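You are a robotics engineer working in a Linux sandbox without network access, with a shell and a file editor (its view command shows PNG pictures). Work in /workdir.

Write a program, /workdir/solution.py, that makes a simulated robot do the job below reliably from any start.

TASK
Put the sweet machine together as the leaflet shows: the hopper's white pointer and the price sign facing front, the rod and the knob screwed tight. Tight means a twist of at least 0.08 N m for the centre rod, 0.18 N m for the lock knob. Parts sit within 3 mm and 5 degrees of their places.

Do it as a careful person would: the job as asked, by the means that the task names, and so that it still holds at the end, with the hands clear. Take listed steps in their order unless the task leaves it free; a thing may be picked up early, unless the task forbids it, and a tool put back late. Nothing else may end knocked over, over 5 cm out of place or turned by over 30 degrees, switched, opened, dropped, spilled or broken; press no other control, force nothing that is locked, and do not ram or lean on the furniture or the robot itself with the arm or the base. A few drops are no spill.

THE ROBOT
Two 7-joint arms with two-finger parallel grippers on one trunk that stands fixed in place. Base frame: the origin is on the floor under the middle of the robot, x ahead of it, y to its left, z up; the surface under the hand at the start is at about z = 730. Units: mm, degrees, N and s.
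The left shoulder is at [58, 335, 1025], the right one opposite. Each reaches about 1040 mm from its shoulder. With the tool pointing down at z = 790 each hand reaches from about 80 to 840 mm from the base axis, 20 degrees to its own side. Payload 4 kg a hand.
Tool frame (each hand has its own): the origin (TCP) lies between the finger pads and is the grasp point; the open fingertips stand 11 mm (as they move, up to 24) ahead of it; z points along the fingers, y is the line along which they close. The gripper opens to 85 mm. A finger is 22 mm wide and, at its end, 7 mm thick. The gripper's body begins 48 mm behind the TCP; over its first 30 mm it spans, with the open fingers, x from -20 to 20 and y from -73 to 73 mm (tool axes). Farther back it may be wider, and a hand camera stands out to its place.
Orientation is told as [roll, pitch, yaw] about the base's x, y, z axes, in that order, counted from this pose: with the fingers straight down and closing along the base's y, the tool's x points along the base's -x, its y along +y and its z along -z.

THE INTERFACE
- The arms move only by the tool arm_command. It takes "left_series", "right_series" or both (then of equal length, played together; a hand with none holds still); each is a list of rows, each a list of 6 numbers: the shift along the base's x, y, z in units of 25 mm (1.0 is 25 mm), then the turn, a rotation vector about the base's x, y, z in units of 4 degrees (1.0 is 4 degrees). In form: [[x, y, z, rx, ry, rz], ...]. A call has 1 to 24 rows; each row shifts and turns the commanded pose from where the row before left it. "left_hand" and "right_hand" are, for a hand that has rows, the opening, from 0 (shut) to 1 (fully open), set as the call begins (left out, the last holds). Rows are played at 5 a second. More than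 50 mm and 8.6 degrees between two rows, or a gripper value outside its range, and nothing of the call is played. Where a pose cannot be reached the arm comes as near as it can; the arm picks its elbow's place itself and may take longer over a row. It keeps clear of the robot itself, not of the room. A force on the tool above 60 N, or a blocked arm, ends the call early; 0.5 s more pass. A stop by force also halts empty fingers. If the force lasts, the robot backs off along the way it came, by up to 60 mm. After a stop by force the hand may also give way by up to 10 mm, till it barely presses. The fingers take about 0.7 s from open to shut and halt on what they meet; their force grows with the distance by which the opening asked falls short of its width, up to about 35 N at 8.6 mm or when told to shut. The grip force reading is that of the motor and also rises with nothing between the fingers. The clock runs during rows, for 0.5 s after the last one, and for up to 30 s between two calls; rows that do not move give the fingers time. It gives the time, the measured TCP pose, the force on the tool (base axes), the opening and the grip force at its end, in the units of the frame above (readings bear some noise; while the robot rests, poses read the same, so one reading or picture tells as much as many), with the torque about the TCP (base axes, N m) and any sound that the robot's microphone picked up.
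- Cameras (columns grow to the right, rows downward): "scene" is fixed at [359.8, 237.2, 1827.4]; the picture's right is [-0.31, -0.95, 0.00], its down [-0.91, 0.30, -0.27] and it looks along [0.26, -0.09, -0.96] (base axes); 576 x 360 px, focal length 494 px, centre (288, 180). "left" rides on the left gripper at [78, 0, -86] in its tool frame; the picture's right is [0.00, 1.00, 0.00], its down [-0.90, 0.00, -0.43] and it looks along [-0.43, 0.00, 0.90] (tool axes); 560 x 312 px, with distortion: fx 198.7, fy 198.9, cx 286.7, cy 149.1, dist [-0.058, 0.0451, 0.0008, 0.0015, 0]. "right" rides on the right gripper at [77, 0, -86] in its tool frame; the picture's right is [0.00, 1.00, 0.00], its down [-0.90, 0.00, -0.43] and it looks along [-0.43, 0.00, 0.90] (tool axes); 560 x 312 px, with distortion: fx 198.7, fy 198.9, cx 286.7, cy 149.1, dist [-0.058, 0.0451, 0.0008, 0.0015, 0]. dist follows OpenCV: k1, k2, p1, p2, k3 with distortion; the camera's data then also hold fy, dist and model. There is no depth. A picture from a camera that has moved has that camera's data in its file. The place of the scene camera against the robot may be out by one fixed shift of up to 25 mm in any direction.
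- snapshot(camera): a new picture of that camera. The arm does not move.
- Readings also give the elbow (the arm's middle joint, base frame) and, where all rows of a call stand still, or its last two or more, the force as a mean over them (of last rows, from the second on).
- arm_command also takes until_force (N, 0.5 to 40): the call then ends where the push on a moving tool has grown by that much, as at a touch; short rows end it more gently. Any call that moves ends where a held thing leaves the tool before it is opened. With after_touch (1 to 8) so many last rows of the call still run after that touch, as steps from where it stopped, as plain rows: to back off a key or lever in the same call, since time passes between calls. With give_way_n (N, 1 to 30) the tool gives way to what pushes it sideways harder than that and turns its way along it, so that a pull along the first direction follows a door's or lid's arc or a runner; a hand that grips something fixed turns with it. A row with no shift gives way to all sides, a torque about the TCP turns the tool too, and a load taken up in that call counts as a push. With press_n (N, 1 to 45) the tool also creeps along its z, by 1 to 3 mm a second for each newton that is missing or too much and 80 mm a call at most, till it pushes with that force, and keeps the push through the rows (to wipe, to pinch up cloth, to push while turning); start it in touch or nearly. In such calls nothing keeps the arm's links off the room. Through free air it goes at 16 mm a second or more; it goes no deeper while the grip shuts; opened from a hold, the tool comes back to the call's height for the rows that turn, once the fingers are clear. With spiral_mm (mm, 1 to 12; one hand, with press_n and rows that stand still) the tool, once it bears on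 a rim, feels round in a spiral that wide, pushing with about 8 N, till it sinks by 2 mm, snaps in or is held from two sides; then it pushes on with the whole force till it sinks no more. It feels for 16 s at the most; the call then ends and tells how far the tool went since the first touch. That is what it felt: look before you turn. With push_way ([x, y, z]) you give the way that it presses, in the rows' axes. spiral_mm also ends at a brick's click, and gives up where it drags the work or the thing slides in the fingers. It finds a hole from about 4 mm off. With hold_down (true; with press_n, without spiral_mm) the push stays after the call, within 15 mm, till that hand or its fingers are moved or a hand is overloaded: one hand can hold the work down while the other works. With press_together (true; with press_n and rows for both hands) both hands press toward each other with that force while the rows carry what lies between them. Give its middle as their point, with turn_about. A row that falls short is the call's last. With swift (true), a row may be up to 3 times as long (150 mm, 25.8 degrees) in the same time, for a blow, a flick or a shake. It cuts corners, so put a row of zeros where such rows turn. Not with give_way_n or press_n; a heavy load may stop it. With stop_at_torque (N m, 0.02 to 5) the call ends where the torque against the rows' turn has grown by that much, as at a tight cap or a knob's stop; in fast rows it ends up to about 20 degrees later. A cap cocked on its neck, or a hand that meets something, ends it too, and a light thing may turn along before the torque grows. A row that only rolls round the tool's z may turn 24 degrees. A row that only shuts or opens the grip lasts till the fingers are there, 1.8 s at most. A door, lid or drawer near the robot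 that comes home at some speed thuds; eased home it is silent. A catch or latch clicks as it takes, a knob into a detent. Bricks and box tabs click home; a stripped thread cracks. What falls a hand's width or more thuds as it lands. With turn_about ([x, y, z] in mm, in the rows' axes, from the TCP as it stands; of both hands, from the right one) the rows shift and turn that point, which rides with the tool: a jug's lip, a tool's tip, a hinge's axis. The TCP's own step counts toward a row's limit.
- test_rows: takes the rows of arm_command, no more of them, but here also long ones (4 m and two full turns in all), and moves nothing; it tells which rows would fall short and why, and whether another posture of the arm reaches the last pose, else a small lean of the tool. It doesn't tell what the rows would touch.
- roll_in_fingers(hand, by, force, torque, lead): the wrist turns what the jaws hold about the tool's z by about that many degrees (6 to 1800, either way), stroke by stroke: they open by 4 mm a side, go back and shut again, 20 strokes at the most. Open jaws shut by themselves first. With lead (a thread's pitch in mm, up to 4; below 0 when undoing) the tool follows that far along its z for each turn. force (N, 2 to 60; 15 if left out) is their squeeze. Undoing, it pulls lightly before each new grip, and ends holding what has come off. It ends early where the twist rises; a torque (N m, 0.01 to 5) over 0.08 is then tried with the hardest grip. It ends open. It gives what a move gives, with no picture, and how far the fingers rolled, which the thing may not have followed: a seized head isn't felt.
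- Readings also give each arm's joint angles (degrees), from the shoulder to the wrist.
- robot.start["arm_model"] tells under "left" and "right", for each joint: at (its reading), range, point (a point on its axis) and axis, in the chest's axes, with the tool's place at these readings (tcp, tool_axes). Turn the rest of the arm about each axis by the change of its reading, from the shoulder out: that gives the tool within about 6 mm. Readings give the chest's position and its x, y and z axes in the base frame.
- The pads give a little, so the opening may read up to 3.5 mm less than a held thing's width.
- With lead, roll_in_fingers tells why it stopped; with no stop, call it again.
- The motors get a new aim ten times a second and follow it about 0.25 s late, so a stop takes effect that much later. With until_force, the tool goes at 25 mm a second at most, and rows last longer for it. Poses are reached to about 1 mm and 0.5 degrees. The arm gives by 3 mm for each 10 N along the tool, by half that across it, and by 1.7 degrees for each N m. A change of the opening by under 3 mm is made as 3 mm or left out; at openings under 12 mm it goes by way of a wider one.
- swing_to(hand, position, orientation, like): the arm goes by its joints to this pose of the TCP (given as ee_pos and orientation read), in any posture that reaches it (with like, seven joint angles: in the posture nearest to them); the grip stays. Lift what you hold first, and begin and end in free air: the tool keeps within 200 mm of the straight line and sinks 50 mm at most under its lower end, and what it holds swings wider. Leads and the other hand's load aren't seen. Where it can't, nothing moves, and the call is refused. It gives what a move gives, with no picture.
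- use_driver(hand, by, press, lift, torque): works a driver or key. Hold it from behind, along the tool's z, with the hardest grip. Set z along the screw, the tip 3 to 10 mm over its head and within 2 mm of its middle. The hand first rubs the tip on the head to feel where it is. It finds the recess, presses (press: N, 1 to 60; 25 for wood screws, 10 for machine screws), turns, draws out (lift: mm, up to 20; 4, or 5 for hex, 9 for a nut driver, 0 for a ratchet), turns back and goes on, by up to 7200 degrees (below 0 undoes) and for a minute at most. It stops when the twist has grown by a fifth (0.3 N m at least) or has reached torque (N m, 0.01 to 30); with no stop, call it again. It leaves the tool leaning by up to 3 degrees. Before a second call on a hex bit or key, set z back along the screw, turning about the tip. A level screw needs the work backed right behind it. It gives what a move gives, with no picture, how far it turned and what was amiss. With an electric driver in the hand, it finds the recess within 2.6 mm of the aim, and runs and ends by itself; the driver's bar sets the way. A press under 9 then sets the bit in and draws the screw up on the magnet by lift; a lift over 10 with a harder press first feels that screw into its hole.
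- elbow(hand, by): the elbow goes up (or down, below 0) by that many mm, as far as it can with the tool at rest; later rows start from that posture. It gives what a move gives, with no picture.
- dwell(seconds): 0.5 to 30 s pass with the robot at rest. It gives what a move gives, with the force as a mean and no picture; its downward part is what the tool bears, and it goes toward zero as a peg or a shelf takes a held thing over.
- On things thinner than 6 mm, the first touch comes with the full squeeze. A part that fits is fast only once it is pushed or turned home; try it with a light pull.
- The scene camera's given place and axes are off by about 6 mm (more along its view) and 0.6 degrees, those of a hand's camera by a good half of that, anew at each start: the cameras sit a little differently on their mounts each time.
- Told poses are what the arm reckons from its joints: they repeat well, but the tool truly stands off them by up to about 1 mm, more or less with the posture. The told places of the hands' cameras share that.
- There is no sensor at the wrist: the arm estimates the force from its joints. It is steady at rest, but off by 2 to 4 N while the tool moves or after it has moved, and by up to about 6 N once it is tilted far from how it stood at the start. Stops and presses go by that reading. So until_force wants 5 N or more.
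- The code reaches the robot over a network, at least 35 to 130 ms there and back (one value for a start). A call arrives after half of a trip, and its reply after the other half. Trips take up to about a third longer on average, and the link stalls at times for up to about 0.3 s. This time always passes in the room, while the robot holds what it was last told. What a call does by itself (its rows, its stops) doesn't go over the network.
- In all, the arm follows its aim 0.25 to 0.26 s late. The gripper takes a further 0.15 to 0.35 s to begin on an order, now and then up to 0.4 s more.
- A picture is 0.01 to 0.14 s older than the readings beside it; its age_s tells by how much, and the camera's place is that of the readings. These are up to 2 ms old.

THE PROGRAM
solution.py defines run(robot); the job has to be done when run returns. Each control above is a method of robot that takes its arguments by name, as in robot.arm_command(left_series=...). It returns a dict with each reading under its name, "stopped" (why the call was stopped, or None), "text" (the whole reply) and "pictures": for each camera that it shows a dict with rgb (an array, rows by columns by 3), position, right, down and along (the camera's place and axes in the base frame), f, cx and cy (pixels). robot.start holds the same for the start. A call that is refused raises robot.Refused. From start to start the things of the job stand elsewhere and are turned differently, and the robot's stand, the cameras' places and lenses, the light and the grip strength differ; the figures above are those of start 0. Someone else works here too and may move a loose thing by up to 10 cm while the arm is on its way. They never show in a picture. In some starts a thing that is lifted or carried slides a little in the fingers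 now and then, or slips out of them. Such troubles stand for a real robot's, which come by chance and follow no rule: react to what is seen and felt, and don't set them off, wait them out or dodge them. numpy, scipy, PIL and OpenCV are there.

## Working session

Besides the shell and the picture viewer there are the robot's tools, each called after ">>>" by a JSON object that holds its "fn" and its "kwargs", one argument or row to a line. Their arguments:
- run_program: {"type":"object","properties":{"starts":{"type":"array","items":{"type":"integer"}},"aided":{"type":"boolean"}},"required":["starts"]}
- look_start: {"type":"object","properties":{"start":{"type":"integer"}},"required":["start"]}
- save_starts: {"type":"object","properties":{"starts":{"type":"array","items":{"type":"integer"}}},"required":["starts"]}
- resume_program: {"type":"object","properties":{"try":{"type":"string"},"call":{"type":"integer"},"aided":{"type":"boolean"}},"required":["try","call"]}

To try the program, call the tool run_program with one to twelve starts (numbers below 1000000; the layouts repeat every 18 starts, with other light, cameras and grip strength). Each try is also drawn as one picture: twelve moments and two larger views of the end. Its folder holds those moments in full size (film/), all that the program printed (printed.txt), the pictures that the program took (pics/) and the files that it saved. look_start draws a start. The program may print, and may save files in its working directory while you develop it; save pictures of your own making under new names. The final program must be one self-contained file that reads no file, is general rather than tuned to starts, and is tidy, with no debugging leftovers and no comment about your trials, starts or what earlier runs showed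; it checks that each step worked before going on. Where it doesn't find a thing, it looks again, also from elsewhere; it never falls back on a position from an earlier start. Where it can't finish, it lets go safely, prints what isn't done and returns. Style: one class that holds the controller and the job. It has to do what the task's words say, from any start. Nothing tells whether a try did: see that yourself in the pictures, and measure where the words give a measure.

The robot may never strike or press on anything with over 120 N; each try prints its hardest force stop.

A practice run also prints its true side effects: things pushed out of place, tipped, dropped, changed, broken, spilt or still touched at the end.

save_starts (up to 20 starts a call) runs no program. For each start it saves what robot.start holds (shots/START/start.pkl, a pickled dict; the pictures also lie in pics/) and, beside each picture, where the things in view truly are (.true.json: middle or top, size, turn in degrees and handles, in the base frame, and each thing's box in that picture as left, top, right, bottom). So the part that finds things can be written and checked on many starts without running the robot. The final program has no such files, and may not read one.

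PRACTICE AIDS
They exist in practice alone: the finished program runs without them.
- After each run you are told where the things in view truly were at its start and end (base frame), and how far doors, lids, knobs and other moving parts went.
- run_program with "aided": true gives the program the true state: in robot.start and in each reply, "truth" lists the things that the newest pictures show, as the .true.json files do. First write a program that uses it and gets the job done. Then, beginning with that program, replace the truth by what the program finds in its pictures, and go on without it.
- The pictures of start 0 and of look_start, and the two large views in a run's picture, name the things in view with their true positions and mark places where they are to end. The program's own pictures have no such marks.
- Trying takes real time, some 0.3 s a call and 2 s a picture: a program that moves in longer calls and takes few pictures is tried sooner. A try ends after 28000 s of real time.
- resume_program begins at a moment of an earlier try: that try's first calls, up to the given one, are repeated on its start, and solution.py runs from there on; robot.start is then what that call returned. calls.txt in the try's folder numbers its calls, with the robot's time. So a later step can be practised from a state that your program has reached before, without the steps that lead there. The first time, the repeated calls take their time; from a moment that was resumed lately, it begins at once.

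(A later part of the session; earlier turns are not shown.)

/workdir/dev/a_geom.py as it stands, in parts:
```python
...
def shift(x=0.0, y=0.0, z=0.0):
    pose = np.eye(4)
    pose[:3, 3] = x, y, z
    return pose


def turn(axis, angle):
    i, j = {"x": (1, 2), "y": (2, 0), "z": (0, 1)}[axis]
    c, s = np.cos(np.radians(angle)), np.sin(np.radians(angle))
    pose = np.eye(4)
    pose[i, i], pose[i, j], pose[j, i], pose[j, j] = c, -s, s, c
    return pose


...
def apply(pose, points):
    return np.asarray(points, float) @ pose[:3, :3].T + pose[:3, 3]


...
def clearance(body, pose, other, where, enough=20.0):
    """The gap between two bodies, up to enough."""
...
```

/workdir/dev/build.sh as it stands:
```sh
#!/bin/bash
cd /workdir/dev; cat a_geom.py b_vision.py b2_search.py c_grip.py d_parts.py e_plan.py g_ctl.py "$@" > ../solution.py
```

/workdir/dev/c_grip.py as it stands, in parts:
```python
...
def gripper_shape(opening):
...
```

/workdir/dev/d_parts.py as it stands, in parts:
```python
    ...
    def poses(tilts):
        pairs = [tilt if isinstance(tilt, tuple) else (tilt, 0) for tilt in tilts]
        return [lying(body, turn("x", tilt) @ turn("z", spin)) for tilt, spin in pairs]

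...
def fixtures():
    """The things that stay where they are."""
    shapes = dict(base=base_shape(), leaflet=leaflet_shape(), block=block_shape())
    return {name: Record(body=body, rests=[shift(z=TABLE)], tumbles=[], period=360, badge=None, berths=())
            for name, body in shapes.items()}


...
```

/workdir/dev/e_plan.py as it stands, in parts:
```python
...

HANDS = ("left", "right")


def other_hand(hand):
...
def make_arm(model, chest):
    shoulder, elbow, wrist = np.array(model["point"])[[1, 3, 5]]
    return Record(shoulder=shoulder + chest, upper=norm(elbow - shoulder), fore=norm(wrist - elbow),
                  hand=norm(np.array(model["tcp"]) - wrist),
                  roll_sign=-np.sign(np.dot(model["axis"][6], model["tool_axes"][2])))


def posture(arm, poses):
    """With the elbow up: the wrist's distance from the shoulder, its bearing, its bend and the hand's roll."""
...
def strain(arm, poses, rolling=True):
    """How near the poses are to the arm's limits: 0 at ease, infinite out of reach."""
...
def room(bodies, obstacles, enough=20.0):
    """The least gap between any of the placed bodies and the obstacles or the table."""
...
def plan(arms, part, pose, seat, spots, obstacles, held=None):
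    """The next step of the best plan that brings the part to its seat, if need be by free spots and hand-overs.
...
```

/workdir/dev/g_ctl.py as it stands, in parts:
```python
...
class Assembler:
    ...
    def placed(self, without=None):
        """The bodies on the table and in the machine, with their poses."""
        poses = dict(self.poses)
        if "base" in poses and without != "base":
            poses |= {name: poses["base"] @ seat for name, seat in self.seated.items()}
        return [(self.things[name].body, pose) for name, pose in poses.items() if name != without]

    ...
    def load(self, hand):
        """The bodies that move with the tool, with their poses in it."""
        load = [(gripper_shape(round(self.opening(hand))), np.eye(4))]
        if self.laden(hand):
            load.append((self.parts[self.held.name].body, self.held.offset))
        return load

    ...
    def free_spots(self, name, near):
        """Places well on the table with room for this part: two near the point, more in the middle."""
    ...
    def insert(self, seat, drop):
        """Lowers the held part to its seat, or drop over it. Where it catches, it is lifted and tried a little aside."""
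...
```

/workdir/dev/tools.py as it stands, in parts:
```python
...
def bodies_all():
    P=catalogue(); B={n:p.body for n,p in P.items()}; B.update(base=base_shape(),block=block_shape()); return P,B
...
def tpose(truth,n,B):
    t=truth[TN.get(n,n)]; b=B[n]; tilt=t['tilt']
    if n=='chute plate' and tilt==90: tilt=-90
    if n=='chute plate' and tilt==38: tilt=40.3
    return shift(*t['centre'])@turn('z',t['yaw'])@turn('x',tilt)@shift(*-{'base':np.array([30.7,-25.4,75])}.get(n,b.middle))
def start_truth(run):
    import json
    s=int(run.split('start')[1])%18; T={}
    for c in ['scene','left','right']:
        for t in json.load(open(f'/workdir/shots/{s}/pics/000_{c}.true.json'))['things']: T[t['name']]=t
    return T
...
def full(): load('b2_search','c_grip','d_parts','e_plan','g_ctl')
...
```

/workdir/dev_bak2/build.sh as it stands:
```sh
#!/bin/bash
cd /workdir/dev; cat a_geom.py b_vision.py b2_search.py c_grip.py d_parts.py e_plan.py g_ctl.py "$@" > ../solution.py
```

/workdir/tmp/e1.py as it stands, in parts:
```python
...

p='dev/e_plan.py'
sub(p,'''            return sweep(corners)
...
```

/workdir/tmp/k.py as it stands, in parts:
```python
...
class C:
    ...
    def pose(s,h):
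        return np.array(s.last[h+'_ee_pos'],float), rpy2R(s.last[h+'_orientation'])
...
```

```bash
cd /workdir && cat dev/x_dev.py dev/x_run.py dev/tools.py tmp/p.py tmp/s2.py tmp/l.sh tmp/ed.py
```

```text
import pickle, os, time, inspect, traceback
LOG=open('log.txt','w',buffering=1)
def log(*a): print(*a,file=LOG)
def r1(a): return np.round(a,1).tolist()
TN={'sweet machine base':'base','parts block':'block'}
class Dev(Assembler):
    def __init__(s, robot):
        s.ncall=0; s.T={}; s.npic=0; s.pecks={}
        Assembler.__init__(s,robot)
        s.take_truth(robot.start)
    def take_truth(s,r):
        for t in r.get('truth') or []: s.T[TN.get(t['name'],t['name'])]=t
    def call(s,control,**a):
        r=Assembler.call(s,control,**a); s.ncall+=1
        if control=='snapshot': s.take_truth(r)
        h=a.get('hand') or a.get('camera') or ('left' if 'left_series' in a else 'right')
        extra={k:v for k,v in r.items() if not k.startswith(('left_','right_','chest')) and k not in('text','pictures','truth','t','stopped','taken') and 'joints allow' not in k}
        opts={k:(round(v,2) if isinstance(v,float) else v) for k,v in a.items() if not k.endswith('series')}
        if control not in('snapshot','dwell'):
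            log(f"   #{s.ncall} t={s.state['t']} {h[0]} {control[:5]} n={len(a.get(h+'_series',[]))} {opts or ''} -> {s.state[h+'_ee_pos']} F{s.state[h+'_contact_force']} M{s.state[h+'_moment']} o={s.state[h+'_opening']} q={[int(x) for x in s.state[h+'_joint angles']]} {(r['stopped'] or '')[:70]} {({k:v for k,v in extra.items() if not k.startswith('stop')}) or ''}")
        return r
    def view_in(s,reply,hand):
        v=Assembler.view_in(s,reply,hand)
        fr=[f.function for f in inspect.stack(0)[1:8] if f.function not in('look','<listcomp>','wrapped','run','assemble','mount')]
        pic=dict(reply['pictures'][hand]); pic.update(cam=hand,tag='<'.join(dict.fromkeys(fr))+' '+getattr(s,'cur',''),truth=reply.get('truth'),state={k:v for k,v in s.state.items() if k not in('pictures','text','truth','arm_model')},
            poses=dict(s.poses),seated=dict(s.seated),held=s.held and dict(vars(s.held),grasp=None),call=s.ncall,cams={h:c.error.copy() for h,c in s.cameras.items()})
        with open('shots.pkl','ab') as f: pickle.dump(pic,f)
        log('  PIC',s.npic,hand,pic['tag']); s.npic+=1
        return v
    def err(s,n,pose):
        if n not in s.T or pose is None: return ''
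        t=s.T[n]; b=s.things[n].body; mid=np.array([30.7,-25.4,75]) if n=='base' else b.middle
        return f"err {r1(apply(pose,mid)-t['centre'])} dyaw {wrap(heading(pose[:2,0])-t['yaw'],max(s.things[n].period,1e-3)):.0f} tilt {np.degrees(np.arccos(np.clip(pose[2,2],-1,1))):.0f}/{t['tilt']}"
    def rel(s,n):
        if n not in s.T or 'base' not in s.T: return ''
        t=s.T[n]; p=s.parts[n]; b=s.T['base']; B=shift(*b['centre'])@turn('z',b['yaw'])@shift(-30.7,25.4,-75)
        return f"TRUE off {r1(apply(inverse(B@p.seat),t['centre'])-p.body.middle)} yaw {wrap(t['yaw']-b['yaw']):.0f} tilt {t['tilt']}"
    def calibrate(s,views):
        log('COARSE',s.err('base',s.poses['base'])); Assembler.calibrate(s,views); log('CAL',s.err('base',s.poses['base']),[r1(c.error) for c in s.cameras.values()])
    def candidates(s,name,sheets):
        f=Assembler.candidates(s,name,sheets)
        log('  CAND',name,[(round(float(sc),2),np.int32(apply(p,s.things[name].body.middle)).tolist(),round(float(np.degrees(np.arccos(np.clip(p[2,2],-1,1)))))) for sc,p in f[:4]]); return f
    def decide(s,name,*a):
        s.cur=name; ok=Assembler.decide(s,name,*a); e=s.err(name,s.poses.get(name)); log('DECIDE',name,ok,e); return ok
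    def relocate(s,name,*a):
        s.cur=name
        try: Assembler.relocate(s,name,*a)
        finally: t=s.T.get(name,{}); print('  relocated',name,t.get('centre'),t.get('yaw'),t.get('tilt'),s.err(name,s.poses.get(name)))
    def confirm(s,name,pose,*a):
        log('  CONFIRM< ',name,s.err(name,pose)); p=Assembler.confirm(s,name,pose,*a); log('  CONFIRM',name,s.err(name,p)); return p
    def take(s,name,c):
        s.cur=name; log('PLAN',name,c.hand,'legs',c.legs,'HANDOVER' if s.held else '','w',c.grasp.width,'call',s.ncall); Assembler.take(s,name,c)
        if s.inject: s.inject(name)
    inject=None
    def review_grip(s):
        o=s.held.offset; Assembler.review_grip(s); log('  REVIEW',r1(difference(np.eye(4),s.held.offset@inverse(o))),s.err(s.held.name,s.held_pose()))
    def machine_in(s,*a):
        b,sh=Assembler.machine_in(s,*a); log(f'  MACHINE {sh:.2f}',s.err('base',b)); return b,sh
    def measure(s,name,pose,views,pivot,*a):
        p,sh=Assembler.measure(s,name,pose,views,pivot,*a)
        log(f'  MEASURE {name} {sh:.2f} step',r1(difference(np.eye(4),inverse(pivot)@p@inverse(pose)@pivot)),s.err(name,p),'| seen off',r1(difference(s.parts[name].seat@shift(*s.parts[name].body.middle),inverse(s.poses['base'])@p@shift(*s.parts[name].body.middle))),s.rel(name)); return p,sh
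    def lower(s,hand,goal,beyond=3.0):
        left=Assembler.lower(s,hand,goal,beyond); n=s.held.name; s.pecks[n]=s.pecks.get(n,0)+1
        log(f'  LOWER {n} left {left:.1f} tried',r1(difference(np.eye(4),inverse(s.poses['base']@s.parts[n].seat)@s.tool(hand)@s.held.offset)),'F',s.state[hand+'_contact_force']); return left
    def check(s,name,*a):
        try: Assembler.check(s,name,*a)
        finally: log('CHECK',name,name in s.seated,s.rel(name))
    def get_clear(s,**k):
        log('TROUBLE',traceback.format_exc().strip().split('\n')[-1]); Assembler.get_clear(s,**k)
_fit=refine
def refine(views,body,pose,blockers,*a,**k):
    r=_fit(views,body,pose,blockers,*a,**k)
    if not k: log(f'    refine {len(views)} {r[1]:.2f}',r1(difference(pose@shift(*body.middle),r[0]@shift(*body.middle))))
    return r
_badge=badge_shown
def badge_shown(*a):
    r=_badge(*a); log(f'    badge {r:.2f}'); return r


def run(robot):
    np.set_printoptions(suppress=True); cv2.setNumThreads(1)
    d=Dev(robot); d.assemble(); print('pecks',{k[:7]:v for k,v in d.pecks.items() if v>2},'pics',d.npic,'cpu',round(time.process_time()))
import pickle,sys,os
sys.path.insert(0,'/workdir/dev')
from mont import mont
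def load(*names):
    for n in names: exec(compile(open(f'/workdir/dev/{n}.py').read(),n,'exec'),globals())
load('a_geom','b_vision')
def tool_pose(state,h):
    T=shift(*state[h+'_ee_pos']); T[:3,:3]=Rotation.from_euler('xyz',state[h+'_orientation'],degrees=True).as_matrix(); return T@DOWN
def shots(run):
    S=[]
    with open(f'/workdir/runs/{run}/shots.pkl','rb') as f:
        while True:
            try: x=pickle.load(f)
            except EOFError: return S
            S+=x if isinstance(x,list) else [x]
def views(run,cams=None,only=None):
    S=shots(run)
    cams=cams if cams is not None else {h:Record(error=np.zeros(7)) for h in('left','right','scene')}
    V=[]
    for s in S:
        if only and not s['tag'].startswith(only): continue
        v=make_view(s,cams[s['cam']],tool_pose(s['state'],s['cam']),s['state'][s['cam']+'_opening']); v.tag=s['tag']; v.rgb=s['rgb']; v.truth={t['name']:t for t in s['truth'] or []}; v.hand=s['cam']; v.state=s['state']; v.shot=s
        if s['cam']!='scene':
            v.tool=tool_pose(s['state'],s['cam']); v.opening=s['state'][s['cam']+'_opening']
            if 'gripper_shape' in globals(): v.gripper=gripper_shape(round(v.opening))
        V.append(v)
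    return V,cams
def overlay(v,items,sc=4,pad=12,crop=True,gamma=0.75,size=None):
    px=[project(v,apply(p,visible_edges(v,b,p,bl)[0])) for b,p,bl in items]
    allp=np.vstack(px)
    im=(255*(v.rgb[:,:,::-1]/255.)**gamma).astype(np.uint8)
    lo=np.zeros(2,int); hi=np.array(im.shape[1::-1])
    if crop and len(allp):
        lo=np.maximum(allp.min(0)-pad,0).astype(int); hi=np.minimum(allp.max(0)+pad,hi).astype(int)
    if size: sc=size/(hi-lo).max()
    im=cv2.resize(im[lo[1]:hi[1],lo[0]:hi[0]],None,fx=sc,fy=sc,interpolation=cv2.INTER_CUBIC)
    cols=[(0,255,0),(255,0,255),(255,255,0),(0,165,255),(255,0,0),(0,0,255)]
    for k,P in enumerate(px):
        for p in ((P-lo+0.5)*sc-0.5): cv2.circle(im,(int(p[0]*8),int(p[1]*8)),8,cols[k%6],-1,cv2.LINE_AA,3)
    return im
def ortho(v,T,xr,yr,res=4,grid=10,gamma=0.75):
    X,Y=np.meshgrid(np.arange(xr[0],xr[1],1/res),np.arange(yr[1],yr[0],-1/res))
    px=project(v,apply(T,np.stack([X,Y,0*X],-1))).astype('f4')
    im=cv2.remap(v.rgb[:,:,::-1].copy(),px,None,cv2.INTER_CUBIC)
    im=(255*(np.clip(im,0,255)/255)**gamma).astype(np.uint8)
    if grid:
        for x in range(int(np.ceil(xr[0]/grid))*grid,int(xr[1]),grid):
            cv2.putText(im,str(x),(int((x-xr[0])*res)-8,10),0,0.33,(255,0,0),1)
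            for y in range(int(np.ceil(yr[0]/grid))*grid,int(yr[1]),grid):
                cv2.drawMarker(im,(int((x-xr[0])*res),int((yr[1]-y)*res)),(0,255,0),cv2.MARKER_CROSS,5)
        for y in range(int(np.ceil(yr[0]/grid))*grid,int(yr[1]),grid): cv2.putText(im,str(y),(0,int((yr[1]-y)*res)+4),0,0.33,(255,0,0),1)
    return im
RUNS16=[f'016_start{s}' for s in (0,2,3,4,5,7,8,9,11,13,16,17)]
def bodies_all():
    P=catalogue(); B={n:p.body for n,p in P.items()}; B.update(base=base_shape(),block=block_shape()); return P,B
TN={'base':'sweet machine base','block':'parts block'}
def tpose(truth,n,B):
    t=truth[TN.get(n,n)]; b=B[n]; tilt=t['tilt']
    if n=='chute plate' and tilt==90: tilt=-90
    if n=='chute plate' and tilt==38: tilt=40.3
    return shift(*t['centre'])@turn('z',t['yaw'])@turn('x',tilt)@shift(*-{'base':np.array([30.7,-25.4,75])}.get(n,b.middle))
def start_truth(run):
    import json
    s=int(run.split('start')[1])%18; T={}
    for c in ['scene','left','right']:
        for t in json.load(open(f'/workdir/shots/{s}/pics/000_{c}.true.json'))['things']: T[t['name']]=t
    return T
np.set_printoptions(suppress=True,precision=2,linewidth=170); cv2.setNumThreads(1)
def full(): load('b2_search','c_grip','d_parts','e_plan','g_ctl')
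_cat=[]
def revive(s):
    """an Assembler and the view of a shot"""
    if not _cat: _cat.append(catalogue()); _cat.append(fixtures()|_cat[0]); _cat.append(pickle.load(open('/workdir/shots/0/start.pkl','rb'))['arm_model'])
    a=Assembler.__new__(Assembler); a.parts,a.things=_cat[:2]; a.state=s['state']; a.poses=dict(s['poses']); a.seated=dict(s['seated']); a.missing={}
    a.held=s['held'] and Record(**s['held']); a.cameras={h:Record(error=e) for h,e in s['cams'].items()}
    a.arms={h:make_arm(_cat[2][h],a.state['chest position']) for h in HANDS}; a.aims={h:a.tool(h) for h in HANDS}
    v=make_view(s,a.cameras[s['cam']],a.tool(s['cam']),a.opening(s['cam'])); v.rgb=s['rgb']; v.truth={t['name']:t for t in s['truth'] or []}; v.tag=s['tag']
    return a,v
def label(im,t): cv2.putText(im,t,(3,12),0,0.45,(0,255,255),1); return im
import sys,json,time; sys.path.insert(0,'dev'); import tools; tools.load('c_grip','d_parts','e_plan'); from tools import *
PARTS=catalogue()
BASE=base_shape(); BLOCK=block_shape()
def tpose(t,mid):
    tilt=t['tilt']
    if t['name']=='chute plate' and tilt==90: tilt=-90
    if t['name']=='chute plate' and tilt==38: tilt=40.3
    return shift(*t['centre'])@turn('z',t['yaw'])@turn('x',tilt)@shift(*-mid)
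def truth(s):
    T={}
    for c in ['scene','left','right']:
        for t in json.load(open(f'shots/{s}/pics/000_{c}.true.json'))['things']: T[t['name']]=t
    return T
from scipy.spatial import Delaunay
for s in (eval(sys.argv[1]) if len(sys.argv)>1 else range(18)):
    T=truth(s); st=pickle.load(open(f'shots/{s}/start.pkl','rb'))
    arms={h:make_arm(st['arm_model'][h],st['chest position']) for h in('left','right')}
    B=tpose(T['sweet machine base'],(BASE.low+BASE.high)/2); K=tpose(T['parts block'],(BLOCK.low+BLOCK.high)/2)
    poses={n:tpose(T[n],p.body.middle) for n,p in PARTS.items()}
    hull=Delaunay([q[:2,3] for q in poses.values()])
    print('start',s,np.round(B[:2,3]),T['sweet machine base']['yaw'])
    for n,p in PARTS.items():
        for leg in range(4):
            obs=[(BASE,B),(BLOCK,K)]+[(PARTS[m].body,q) for m,q in poses.items() if m!=n]
            G=np.array([(x,y,TABLE+5) for x in range(300,800,15) for y in range(-550,450,15)],float); G=G[hull.find_simplex(G[:,:2])>=0]
            free=np.min([distance(b.solids,apply(inverse(q),G)) for b,q in obs],0)-norm((p.body.high-p.body.low)[:2])/2
            spots=[]
            for _ in range(4):
                i=np.argmax(np.minimum(free,70)-norm(G[:,:2]-[480,-100])/20)
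                if free[i]<20: break
                spots.append(G[i,:2]); free[norm(G-G[i])<120]=0
            t0=time.time(); r=plan(arms,p,poses[n],B@p.seat,spots,obs); dt=time.time()-t0
            if r is None: print('  ',n,'NO PLAN',round(dt,1)); break
            a=poses[n]@r.grasp.pose; b=shift(z=r.drop)@r.target@r.grasp.pose
            f=lambda x:(round(np.degrees(np.arccos(min(1,-x[2,2])))),*[int(v) for v in np.array(posture(arms[r.hand],x))[[0,2,3]]])
            if r.legs>1 or leg>0 or f(a)[0]>0 or f(b)[0]>0 or dt>3: print('  ',n,r.hand,'legs',r.legs,f(a),f(b),'drop',round(r.drop),np.round(r.target[:2,3]),round(dt,1))
            poses[n]=r.target
            if r.final: break
        poses[n]=B@p.seat
import sys,time; sys.path.insert(0,'dev'); import tools; tools.full(); from tools import *
P,B=bodies_all()
for run in eval(sys.argv[1]):
    S=shots(run); T=start_truth(run); a,_=revive([s for s in S if s['tag'].startswith('take')][0]); a.ghosts=[]; a.seated={}
    def V(pre): 
        out=[]
        for s in S:
            if s['tag'].startswith(pre): v=revive(s)[1]; v.camera=a.cameras[s['cam']]; out.append(v)
        return out
    sheets=[lay_out(v,WORKTOP,3.) for v in V(('survey','scan<survey'))]; a.poses={k:a.poses[k] for k in('base','leaflet')}; out=run[9:]
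    for n in SEARCH_ORDER:
        F=a.candidates(n,sheets); sc,pose=F[0]; a.poses[n]=pose; tp=tpose(T,n,B); e=norm(apply(pose,B[n].middle)-apply(tp,B[n].middle))
        other=max([s for s,p in F if norm(apply(p,B[n].middle)-apply(pose,B[n].middle))>15]+[0])
        out+=f" |{n.split()[-1][:4] if n[-4:] not in('ring','late') else n[:5]} {sc*100:.0f}/{other*100:.0f}"+('' if convincing(a.things[n],F) else '?')+(f" BAD{e:.0f}" if e>3 else '')
    print(out,flush=True)
#!/bin/bash
# usage: l.sh run from-pattern nlines [all]
f=runs/$1/log.txt; n=$(grep -n -m1 -E "$2" $f | cut -d: -f1)
if [ -z "$4" ]; then tail -n +$n $f | grep -v "^   #" | grep -v -E "refine|badge|CONFIRM" ; else tail -n +$n $f; fi | head -$3 | sed -E 's/, /,/g; s/ dyaw -?0//; s/ tilt [01]\/0//; s/<run_path>.Trouble//' | cut -c1-${W:-200}
def sub(path,a,b,cnt=1):
    s=open(path).read(); assert a in s,(path,a); open(path,'w').write(s.replace(a,b) if cnt==0 else s.replace(a,b,cnt))
def between(path,a,b,new):
    s=open(path).read(); i=s.index(a); j=s.index(b,i+1) if b else len(s); open(path,'w').write(s[:i]+new+s[j:])
```

```bash
cd /workdir && cat > tmp/p.py <<'EOF'
import sys,json,time; sys.path.insert(0,'dev'); import tools; tools.full(); from tools import *
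P,B=bodies_all(); TH=fixtures()|P
def setup(s):
    T=start_truth(f'x_start{s}'); st=pickle.load(open(f'shots/{s}/start.pkl','rb'))
    a=Assembler.__new__(Assembler); a.parts,a.things=P,TH; a.seated={}; a.held=None; a.missing={}
    a.arms={h:make_arm(st['arm_model'][h],st['chest position']) for h in HANDS}
    a.poses={n:tpose(T,n,B) for n in B}
    a.table=cv2.convexHull(np.float32(np.vstack([apply(pose, body.corners)[:, :2] for body, pose in a.placed("leaflet")])))
    return a
def chain(a,n,verbose=False):
    p=P[n]; out=[]; held=None; pose=a.poses[n]; t0=time.time()
    f=lambda h,x:(round(np.degrees(np.arccos(min(1,-x[2,2])))),*[int(v) for v in np.array(posture(a.arms[h],x))[[0,2,3]]])
    for k in range(12):
        r=plan(a.arms,p,pose,a.poses['base']@p.seat,a.free_spots(n,pose[:2,3]),a.placed(n),held)
        if r is None: out.append('NOPLAN'); break
        if r.grasp:
            if held: pose=r.meeting; out.append(f'HO>{r.hand[0]}{r.legs}'+(str(np.int32(pose[:3,3]))+str(f(r.hand,pose@r.grasp.pose))+str(f(held.hand,pose@held.grasp.pose)) if verbose else ''))
            else: out.append(f'take{r.hand[0]}{r.legs}'+(str(f(r.hand,pose@r.approach)) if verbose else ''))
            held=Record(hand=r.hand,grasp=r.grasp)
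        elif r.final: out.append('IN'+(str(f(held.hand,r.target@held.grasp.pose)) if verbose else '')); break
        else: pose=r.target; held=None; out.append('down'+(str(np.int32(pose[:2,3])) if verbose else ''))
    return out,time.time()-t0
if __name__=='__main__':
  for s in (eval(sys.argv[1]) if len(sys.argv)>1 else range(18)):
    a=setup(s); line=f'start {s}'
    for n,p in P.items():
        out,dt=chain(a,n)
        if len(out)>2 or out[-1]!='IN' or dt>3: line+=f' | {n} {" ".join(out)} {dt:.0f}s'
        del a.poses[n]; a.seated[n]=p.seat
    print(line,flush=True)
EOF
export OMP_NUM_THREADS=1; (timeout 550 python tmp/p.py "range(0,9)" > tmp/p1.txt 2>&1 &) ; timeout 550 python tmp/p.py "range(9,18)" > tmp/p2.txt 2>&1; sleep 5; cat tmp/p1.txt tmp/p2.txt
```

```text
start 0 | coin plate taker2 down takel1 IN 1s
start 1 | coin plate taker2 down taker1 IN 1s
start 2 | coin plate takel2 down taker1 IN 1s
start 3 | coin plate taker2 HO>l2 IN 0s | hopper takel2 down takel1 IN 1s | globe takel2 down taker1 IN 0s
start 4 | coin plate takel2 down taker1 IN 1s
start 5 | coin plate taker2 HO>l2 IN 0s
start 6 | coin plate taker2 HO>l2 IN 0s
start 7 | coin plate taker2 down taker1 IN 1s
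start 8 | chute plate taker2 down taker1 IN 1s | coin plate taker2 down taker1 IN 1s
start 9 | coin plate NOPLAN 0s
start 10 | chute plate taker2 down takel1 IN 1s | coin plate taker2 down takel1 IN 1s
start 11 | coin plate taker2 down taker1 IN 1s
start 12 | coin plate taker2 down taker1 IN 1s
start 13 | coin plate takel2 down taker1 IN 1s
start 14 | coin plate taker2 down taker1 IN 1s
start 15 | coin plate takel2 down taker1 IN 1s
start 16 | chute plate taker2 down taker1 IN 1s | coin plate taker2 down taker1 IN 1s
start 17 | coin plate taker2 down taker1 IN 1s
```

```bash
cd /workdir && export OMP_NUM_THREADS=1; cat > tmp/t.py <<'EOF'
import sys; sys.path.insert(0,'tmp'); sys.argv=sys.argv[:1]
from p import *
for s in range(18):
    T=start_truth(f'x_start{s}'); t=T['coin plate']; print(s,t['centre'],t['yaw'],t['tilt'],t['size'],T['sweet machine base']['centre'],T['sweet machine base']['yaw'])
EOF
python tmp/t.py; grep -n "coin plate" runs/018_start9/log.txt | head -20
```

```text
0 [541.0, -70.0, 739.0] -162.0 126 [65.0, 17.0, 42.0] [665.0, 99.0, 805.0] -173.0
1 [403.0, -507.0, 739.0] 78.0 126 [65.0, 17.0, 42.0] [564.0, -105.0, 805.0] -91.0
2 [375.0, -355.0, 738.0] -175.0 90 [65.0, 17.0, 42.0] [572.0, 54.0, 805.0] -178.0
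3 [549.0, -449.0, 739.0] 141.0 126 [65.0, 17.0, 42.0] [703.0, -71.0, 805.0] -94.0
4 [444.0, -145.0, 739.0] -96.0 126 [65.0, 17.0, 42.0] [603.0, -96.0, 805.0] -94.0
5 [700.0, -403.0, 739.0] 59.0 126 [65.0, 17.0, 42.0] [692.0, 57.0, 805.0] -91.0
6 [764.0, -376.0, 739.0] 77.0 126 [65.0, 17.0, 42.0] [603.0, -158.0, 805.0] -94.0
7 [488.0, -582.0, 739.0] -55.0 126 [65.0, 17.0, 42.0] [573.0, -149.0, 805.0] -96.0
8 [438.0, -578.0, 739.0] -37.0 126 [65.0, 17.0, 42.0] [565.0, -161.0, 805.0] -176.0
9 [811.0, -456.0, 739.0] 3.0 126 [65.0, 17.0, 42.0] [654.0, 31.0, 805.0] -86.0
10 [500.0, -152.0, 739.0] 19.0 126 [65.0, 17.0, 42.0] [666.0, 25.0, 805.0] -95.0
11 [556.0, -382.0, 739.0] -145.0 126 [65.0, 17.0, 42.0] [522.0, -187.0, 805.0] -180.0
12 [374.0, -541.0, 739.0] 52.0 126 [65.0, 17.0, 42.0] [471.0, -114.0, 805.0] -98.0
13 [382.0, -152.0, 739.0] -88.0 126 [65.0, 17.0, 42.0] [605.0, -92.0, 805.0] 149.0
14 [665.0, -449.0, 739.0] -8.0 126 [65.0, 17.0, 42.0] [577.0, -129.0, 805.0] 180.0
15 [385.0, -200.0, 739.0] -116.0 126 [65.0, 17.0, 42.0] [616.0, -21.0, 805.0] -105.0
16 [533.0, -207.0, 739.0] 130.0 126 [65.0, 17.0, 42.0] [629.0, -80.0, 805.0] -6.0
17 [498.0, -461.0, 739.0] -6.0 126 [65.0, 17.0, 42.0] [491.0, -75.0, 805.0] -94.0
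60:  CAND coin plate [(0.48, [641, 697, 738]), (0.47, [641, 697, 738]), (0.45, [629, 697, 738]), (0.44, [660, 707, 738])]
81:  PIC 20 left look_round<candidates_near<decide<survey coin plate
83:  PIC 21 left look_round<candidates_near<decide<survey coin plate
85:  PIC 22 left look_round<candidates_near<decide<survey coin plate
86:  CAND coin plate [(0.18, [641, 699, 738]), (0.17, [691, 758, 738]), (0.16, [693, 748, 738]), (0.15, [594, 717, 738])]
89:  PIC 23 right look_round<candidates_near<decide<survey coin plate
91:  PIC 24 right look_round<candidates_near<decide<survey coin plate
93:  PIC 25 right look_round<candidates_near<decide<survey coin plate
94:  CAND coin plate [(0.64, [811, -456, 738]), (0.51, [811, -456, 738]), (0.42, [811, -463, 738]), (0.41, [811, -463, 738])]
97:DECIDE coin plate True err [0.6, -0.1, -0.5] dyaw 0 tilt 126/126
```

```bash
cd /workdir && export OMP_NUM_THREADS=1; cat > tmp/t.py <<'EOF'
import sys; sys.path.insert(0,'tmp'); sys.argv=sys.argv[:1]
from p import *
a=setup(9)
for n in list(P)[:4]: del a.poses[n]; a.seated[n]=P[n].seat
n='coin plate'; p=P[n]; pose=a.poses[n]
for i,g in enumerate(p.grasps):
    t=pose@g.pose; lean=np.degrees(np.arccos(-t[2,2]))
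    if lean<60:
        wide=gripper_shape(round(g.opening))
        print(i,g.width,round(lean),np.int32(posture(a.arms['right'],t)),np.round([strain(a.arms['right'],x) for x in (t,shift(z=40)@t,t@shift(z=-80))],1),np.round([room([(wide,t@shift(z=-g.slack))],a.placed(n),8),room([(gripper_shape(round(g.width)),t@shift(z=-g.slack))],a.placed(n),8)],1))
print(a.free_spots(n,pose[:2,3]))
EOF
python tmp/t.py; diff <(sed -n '/"coin plate": part/,/badge=/p' dev_bak2/d_parts.py) <(sed -n '/"coin plate": part/,/badge=/p' dev/d_parts.py); sed -n '/^def edge_grasps/,/^def badge/p' dev_bak2/d_parts.py
```

```text
35 65 4 [758  -7  92 100] [inf inf inf] [8 8]
37 65 1 [763  -9  93 102] [inf inf inf] [8 8]
39 65 6 [770 -11  94 104] [inf inf inf] [8 8]
41 65 11 [777 -13  95 106] [inf inf inf] [8.  7.5]
43 65 16 [786 -15  97 107] [inf inf inf] [8.  6.6]
45 65 21 [794 -17  98 108] [inf inf inf] [8.  5.9]
47 65 26 [803 -19 100 109] [inf inf inf] [8.  5.1]
49 65 31 [813 -20 101 110] [inf inf inf] [8.  4.5]
51 65 36 [823 -22 103 111] [inf inf inf] [8. 4.]
53 65 41 [833 -23 105 112] [inf inf inf] [8.  3.5]
55 65 46 [844 -25 106 112] [inf inf inf] [7.7 3.1]
57 65 51 [854 -26 108 113] [inf inf inf] [7.  2.8]
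59 65 56 [865 -27 110 113] [inf inf inf] [6.3 2.5]
80 65 56 [865 -27 110 -66] [inf inf inf] [-18. -18.]
82 65 51 [854 -26 108 -66] [inf inf inf] [-7.2 -7.2]
84 65 46 [844 -25 106 -67] [inf inf inf] [3.7 3.1]
86 65 41 [833 -23 105 -67] [inf inf inf] [8.  3.5]
88 65 36 [823 -22 103 -68] [inf inf inf] [8. 4.]
90 65 31 [813 -20 101 -69] [inf inf inf] [8.  4.5]
92 65 26 [803 -19 100 -70] [inf inf inf] [8.  5.1]
94 65 21 [794 -17  98 -71] [inf inf inf] [8.  5.9]
96 65 16 [786 -15  97 -72] [inf inf inf] [8.  6.6]
98 65 11 [777 -13  95 -73] [inf inf inf] [8.  7.5]
100 65 6 [770 -11  94 -75] [inf inf inf] [8 8]
102 65 1 [763  -9  93 -77] [inf inf inf] [8 8]
104 65 4 [758  -7  92 -79] [inf inf inf] [8 8]
108 65 36 [820 -22 103 -68] [inf inf inf] [8 8]
109 65 36 [820 -22 103 111] [inf inf inf] [8 8]
112 65 36 [828 -23 103 -67] [inf inf inf] [6.  3.1]
113 65 36 [828 -23 103 112] [inf inf inf] [6.  3.1]
116 42 36 [813 -23 104  22] [inf inf inf] [-3.2 -1.3]
117 42 36 [ 813  -23  104 -157] [inf inf inf] [-3.2 -1.3]
120 42 36 [837 -22 103  21] [inf inf inf] [-3.2 -1.3]
121 42 36 [ 837  -22  103 -158] [inf inf inf] [-3.2 -1.3]
122 65 24 [744   1  90 -87] [inf inf inf] [8 8]
123 65 24 [744   1  90  92] [inf inf inf] [8 8]
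124 65 39 [745   6  91 -94] [inf inf inf] [8 8]
125 65 39 [745   6  91  85] [inf inf inf] [8 8]
126 65 54 [756  11  92 -99] [inf inf inf] [8 8]
127 65 54 [756  11  92  80] [inf inf inf] [-6. -6.]
[array([ 805., -435.]), array([745., -90.]), array([ 730., -195.]), array([565., -60.]), array([490.,  90.]), array([595., 165.])]
2,4c2,5
<             shape([plate(65, 42), box(-16.7, 16.7, -15.3, -7.9, 17, 23),
<                    prism(np.multiply(hexagon, 0.75) + [0, 20], 1.5, 8.5, turn("x", 90))], "yellow"),
<             shift(0, -41.1, 50), 45, edge_grasps(42), rests=(126, 90), stands=(52.5, 126), slim=True,
---
>             shape([plate(65, 42), box(-17, 17, -15, -7.5, 18.3, 22.7),
>                    prism(np.multiply(hexagon, 0.75) + [0, 20.5], 1.5, 8, turn("x", 90))], "yellow"),
>             shift(0, -41.1, 50), 45, edge_grasps(42) + flat_grasps(65, 42) + spare_grasps((0, 0, 8), 65, (150, 165, 180)),
>             rests=(126, 90), tumbles=(-90,), stands=(52.5, 126), slim=True,
def edge_grasps(height):
    """A plate by its side edges: at its middle to turn it over, at its top to set it in, best with its face in view."""
    at_top = grasps((0, 0, height - 17), 65, range(-40, 41, 5), (90, 270), ledge=95)
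    for grasp in at_top:
        _, y, z = apply(grasp.pose, CAMERA)
        grasp.cost += (max(28 - abs(heading((z - height, y))), 0) / 8) ** 2 + 2 * (y > 0)
    return at_top + grasps((0, 0, height / 2), 65, [*range(-130, -44, 5), *range(45, 131, 5)], (90, 270),
                           bite=5, ledge=np.inf, sunk=False)


def badge(start, end, across, sign, twins):
```

```bash
cd /workdir && sed -n '/^def plan/,/^# ---/p' dev_bak2/e_plan.py; python -c "
import pickle,numpy as np
st=pickle.load(open('shots/9/start.pkl','rb')); m=st['arm_model']['right']; print(st['chest position']); print(np.round(m['point'],1)); print(m['tcp']); print(m['range'])"; cat runs/018_start9/printed.txt | tail -20
```

```text
def plan(arms, part, pose, seat, spots, obstacles, hands=HANDS):
    """The first carry of the best plan that brings the part to its seat, if need be by way of free spots."""
    ways = [(hand, grasp) for hand in hands for grasp in part.grasps]
    facings = ALL_ROUND if len(part.turns) < len(ALL_ROUND) else (0,)
    places = [pose] + [seat @ turn("z", angle) for angle in part.turns]
    goals = np.arange(1, len(places))
    places += [shift(*spot) @ turn("z", angle) @ rest for spot in spots for angle in facings for rest in part.stands]
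    tools = np.array(places)[:, None] @ np.array([grasp.pose for _, grasp in ways])
    drops = np.array([max(grasp.ledge + 1.5 - part.seat[2, 3] - grasp.lowest, 0) for _, grasp in ways])
    tools[goals, :, 2, 3] += np.minimum(drops, part.entry)
    canted = np.array([shift(z=abs(angle) / 3) @ tools[0] @ turn("x", angle) for angle in (0, -8, 8)])
    costs = np.where([way[0] == "left" for way in ways], *(strain(arms[hand], canted) for hand in HANDS))
    cants = (costs + [[0], [9], [9]]).argmin(0)
    tools[0] = canted[cants, range(len(ways))]
    raised, drawn_back = tools.copy(), tools @ shift(z=-STANDOFF)
    raised[..., 2, 3] += LIFT
    raised[goals, :, 2, 3] += part.entry + HOVER - LIFT - np.minimum(drops, part.entry)
    leaning = np.degrees(np.arccos(np.clip(-tools[..., 2, 2], -1, 1)))
    leaving = np.where(leaning > 54, np.inf, (leaning / 25) ** 2 + (leaning / 38) ** 6)
    taking = np.zeros_like(leaving)
    for hand in hands:
        own = np.array([way[0] == hand for way in ways])
        leaving[:, own] += np.maximum(strain(arms[hand], tools[:, own]), strain(arms[hand], raised[:, own]))
        taking[:, own] = strain(arms[hand], drawn_back[:, own]) / 2
    taking += leaving
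    if part.screwed:
        for (angle, most), hand in itertools.product(((-65, 4), (-35, np.inf), (35, np.inf), (65, 4)), hands):
            own = np.ix_(goals, [way[0] == hand for way in ways])
            turned = shift(z=6) @ about(seat[:3, 3], angle) @ tools[own]
            leaving[own] += np.minimum(strain(arms[hand], turned) / 2, most)
    taking[0] += 9 * (cants > 0)
    taking[goals], leaving[0] = np.inf, np.inf
    leaving[goals] += np.where(np.isinf(drops), np.inf, [grasp.cost for _, grasp in ways])
    same = np.unique(np.round(tools[..., :3, 1:] @ [100, 37, 1] + 0.123, 1).reshape(-1, 3), axis=0,
                     return_inverse=True)[1].reshape(taking.shape)
    checked = set()
    while chain := cheapest_chain(taking, leaving, goals):
        fresh = [(place, way) for source, way, target in chain for place in (source, target)
                 if same[place, way] not in checked]
        if not fresh:
            _, way, target = chain[0]
            return Record(hand=ways[way][0], grasp=ways[way][1], approach=inverse(pose) @ tools[0, way],
                          target=places[target], final=target in goals, drop=drops[way] if target in goals else 0.0,
                          legs=len(chain))
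        place, way = fresh[0]
        grasp, tool = ways[way][1], tools[place, way]
        bodies = [(gripper_shape(round(grasp.opening)), there) for there in (tool, raised[place, way])]
        bodies += [(gripper_shape(round(grasp.width)), tool), (gripper_shape(85), drawn_back[place, way]),
                   (gripper_shape(round(grasp.opening)), tool @ shift(z=-30))]
        gap = room(bodies, obstacles, 8.0)
        twins = same == same[place, way]
        checked.add(same[place, way])
        for costs in (taking, leaving):
            costs[twins] += np.inf if gap < 1 else 3 * (1 - gap / 8) ** 2
    return None


# ---------------------------------------------------------------- feeling for a seat
[0.1, -0.0, 1024.9]
[[  60.  -330.  -128.4]
 [  59.8 -335.4    0. ]
 [ 168.  -346.6  180.2]
 [ 273.3 -346.3  362.4]
 [ 435.4 -221.4  322.4]
 [ 519.3 -160.3  301. ]
 [ 519.2 -160.2  133.5]]
[519.2, -160.3, -8.5]
[[-175.0, 175.0], [-126.0, 126.0], [-175.0, 175.0], [2.0, 145.0], [-175.0, 175.0], [-117.0, 117.0], [-175.0, 175.0]]
price sign: it does not go in; trying again
  relocated price sign [554.0, -91.0, 731.0] -109.0 90 err [0.8, -0.1, 0.8] dyaw -0 tilt 90/90
Stopped: there is no way to take the price sign. Not mounted: price sign, coin plate, hopper, dosing wheel, stirrer, large ring, centre rod, globe, small ring, domed lid, lock knob
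pecks {'catch d': 18, 'price s': 40} pics 80 cpu 44
```

```bash
cd /workdir && export OMP_NUM_THREADS=1; python - <<'EOF'
import sys; sys.path.insert(0,'tmp'); from ed import *
f='dev/e_plan.py'
sub(f,'''    canted = np.array([shift(z=abs(angle) / 3) @ tools[0] @ turn("x", angle) for angle in (0, -8, 8)])
    costs = np.where([way[0] == "left" for way in ways], *(strain(arms[hand], canted) for hand in HANDS))
    cants = (costs + [[0], [9], [9]]).argmin(0) * np.isfinite(drops)
''','''    canted = np.array([shift(z=abs(angle) / 3) @ tools[0] @ turn("x", angle) for angle in CANTS])
    costs = np.where([way[0] == "left" for way in ways], *(strain(arms[hand], canted) for hand in HANDS))
    cants = (costs + CANTS[:, None] ** 2 / 7).argmin(0) * [not grasp.slack for _, grasp in ways]
''')
sub(f,"taking[0] += 9 * (cants > 0)","taking[0] += CANTS[cants] ** 2 / 7")
sub(f,'HANDS = ("left", "right")\n','HANDS = ("left", "right")\nCANTS = np.array([0, -8, 8, -15, 15])  # how far the fingers may be askew on a part at the end of the reach\n')
EOF
cat > tmp/p3.py <<'EOF'
import sys; sys.path.insert(0,'tmp'); args=sys.argv[1:]; sys.argv=sys.argv[:1]
from p import *
rng=np.random.default_rng(int(args[0])); names=args[2].split(',') if len(args)>2 else list(P)
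for n in P:
  if not any(k in n for k in names): continue
  p=P[n]
  for k,rest in enumerate(p.rests+p.tumbles):
    res=[]; worst=0
    for trial in range(int(args[1])):
        a=setup(rng.integers(18))
        for m in P:
            if m==n: break
            del a.poses[m]; a.seated[m]=P[m].seat
        for _ in range(50):
            pose=shift(*(apply(a.poses[n],p.body.middle)[:2]+rng.normal(0,40,2)))@turn('z',rng.uniform(0,360))@rest
            if room([(p.body,pose)],a.placed(n)+[],20)>-0.1 and min(clearance(p.body,pose,b,q) for b,q in a.placed(n))>1: break
        a.poses[n]=pose
        out,dt=chain(a,n); worst=max(worst,dt)
        res.append(''.join({'take':'t','HO>':'H','down':'d','IN':'.','NOPLAN':'X'}[[k for k in('take','HO>','down','IN','NOPLAN') if o.startswith(k)][0]] for o in out))
    print(n,k,round(np.degrees(np.arccos(rest[2,2]))),' '.join(res),f'{worst:.0f}s',flush=True)
EOF
python tmp/p.py "[9]"; (timeout 560 python tmp/p3.py 1 10 dish,box,chute,sign,coin > tmp/p1.txt 2>&1 &) ; timeout 560 python tmp/p3.py 2 10 hopper,wheel,stirrer,ring,rod,globe,lid,knob > tmp/p2.txt 2>&1; sleep 20; cat tmp/p1.txt tmp/p2.txt
```

```text
start 9 | coin plate taker2 HO>l2 IN 0s
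catch dish 0 0 t. t. t. t. t. t. t. t. t. t. 1s
catch dish 1 180 tH. tH. tH. tH. tH. tH. tH. tH. tH. tH. 1s
coin box 0 0 t. t. tdt. t. t. t. t. t. t. t. 0s
coin box 1 90 tH. tH. tH. tdt. tdt. tdt. tdt. tH. tdt. t. 0s
coin box 2 90 tdt. tdt. tH. tdt. tH. tdt. tdt. tdt. tdt. tH. 0s
coin box 3 90 tH. tH. tH. tH. tH. tH. tHdt. tH. tH. tH. 0s
coin box 4 90 tH. tH. tH. tH. tH. tH. tH. tH. tH. tH. 0s
chute plate 0 40 t. t. t. t. tdt. t. t. t. t. t. 1s
chute plate 1 90 t. tdtH. t. t. t. t. tdt. tdt. t. t. 1s
chute plate 2 90 tdt. tdt. tdt. tdt. tdt. tdt. tdt. tdt. tdt. tdt. 1s
chute plate 3 174 tH. tH. tH. tH. tH. tH. tH. tH. tH. tH. 1s
price sign 0 90 tH. tH. tdtH. tH. tH. tH. tH. X tH. tH. 2s
coin plate 0 126 tH. tH. tH. tH. tH. tdt. tdt. tH. tdt. tH. 3s
coin plate 1 90 tdt. tdt. tdt. tdt. tdt. tdt. tdt. tdt. tdt. tdt. 2s
coin plate 2 90 tH. tH. tH. tH. tH. tH. tH. tH. tH. X 0s
hopper 0 0 t. t. t. t. t. t. t. t. t. t. 1s
hopper 1 180 tH. tH. tH. tH. X tH. tH. tH. tH. tH. 15s
dosing wheel 0 0 t. t. t. t. t. t. t. t. t. t. 1s
dosing wheel 1 180 tH. tH. X tH. X tH. tH. tH. tH. tH. 1s
stirrer 0 0 t. t. t. t. t. t. t. t. t. t. 1s
stirrer 1 180 tH. tH. tH. tH. tH. tH. tH. tH. tH. tH. 1s
large ring 0 0 t. t. t. t. t. t. t. t. t. t. 2s
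centre rod 0 90 tH. tH. tH. tH. tH. tH. tH. tH. tH. tH. 0s
globe 0 0 t. t. t. t. t. t. t. tdt. t. t. 0s
globe 1 180 tH. tHH. tH. tH. tH. tH. tHH. tH. tH. tH. 0s
globe 2 120 tH. tH. tH. tH. tH. tH. tH. tH. tH. tH. 0s
small ring 0 0 t. t. t. t. t. t. t. t. t. t. 1s
domed lid 0 0 t. t. t. t. t. t. t. t. t. t. 0s
domed lid 1 180 tH. tH. tH. tH. tH. tH. tH. tH. tH. tH. 2s
lock knob 0 0 t. t. t. t. t. t. t. t. t. t. 1s
lock knob 1 180 tH. tH. X tH. tH. tH. tH. tH. tH. tH. 1s
lock knob 2 90 tH. tH. tH. tH. tH. tH. tH. tH. tH. tH. 1s
```

```bash
cd /workdir && dev/build.sh x_dev.py x_run.py && python -c "import ast;ast.parse(open('solution.py').read())"
```

```text
(no output)
```

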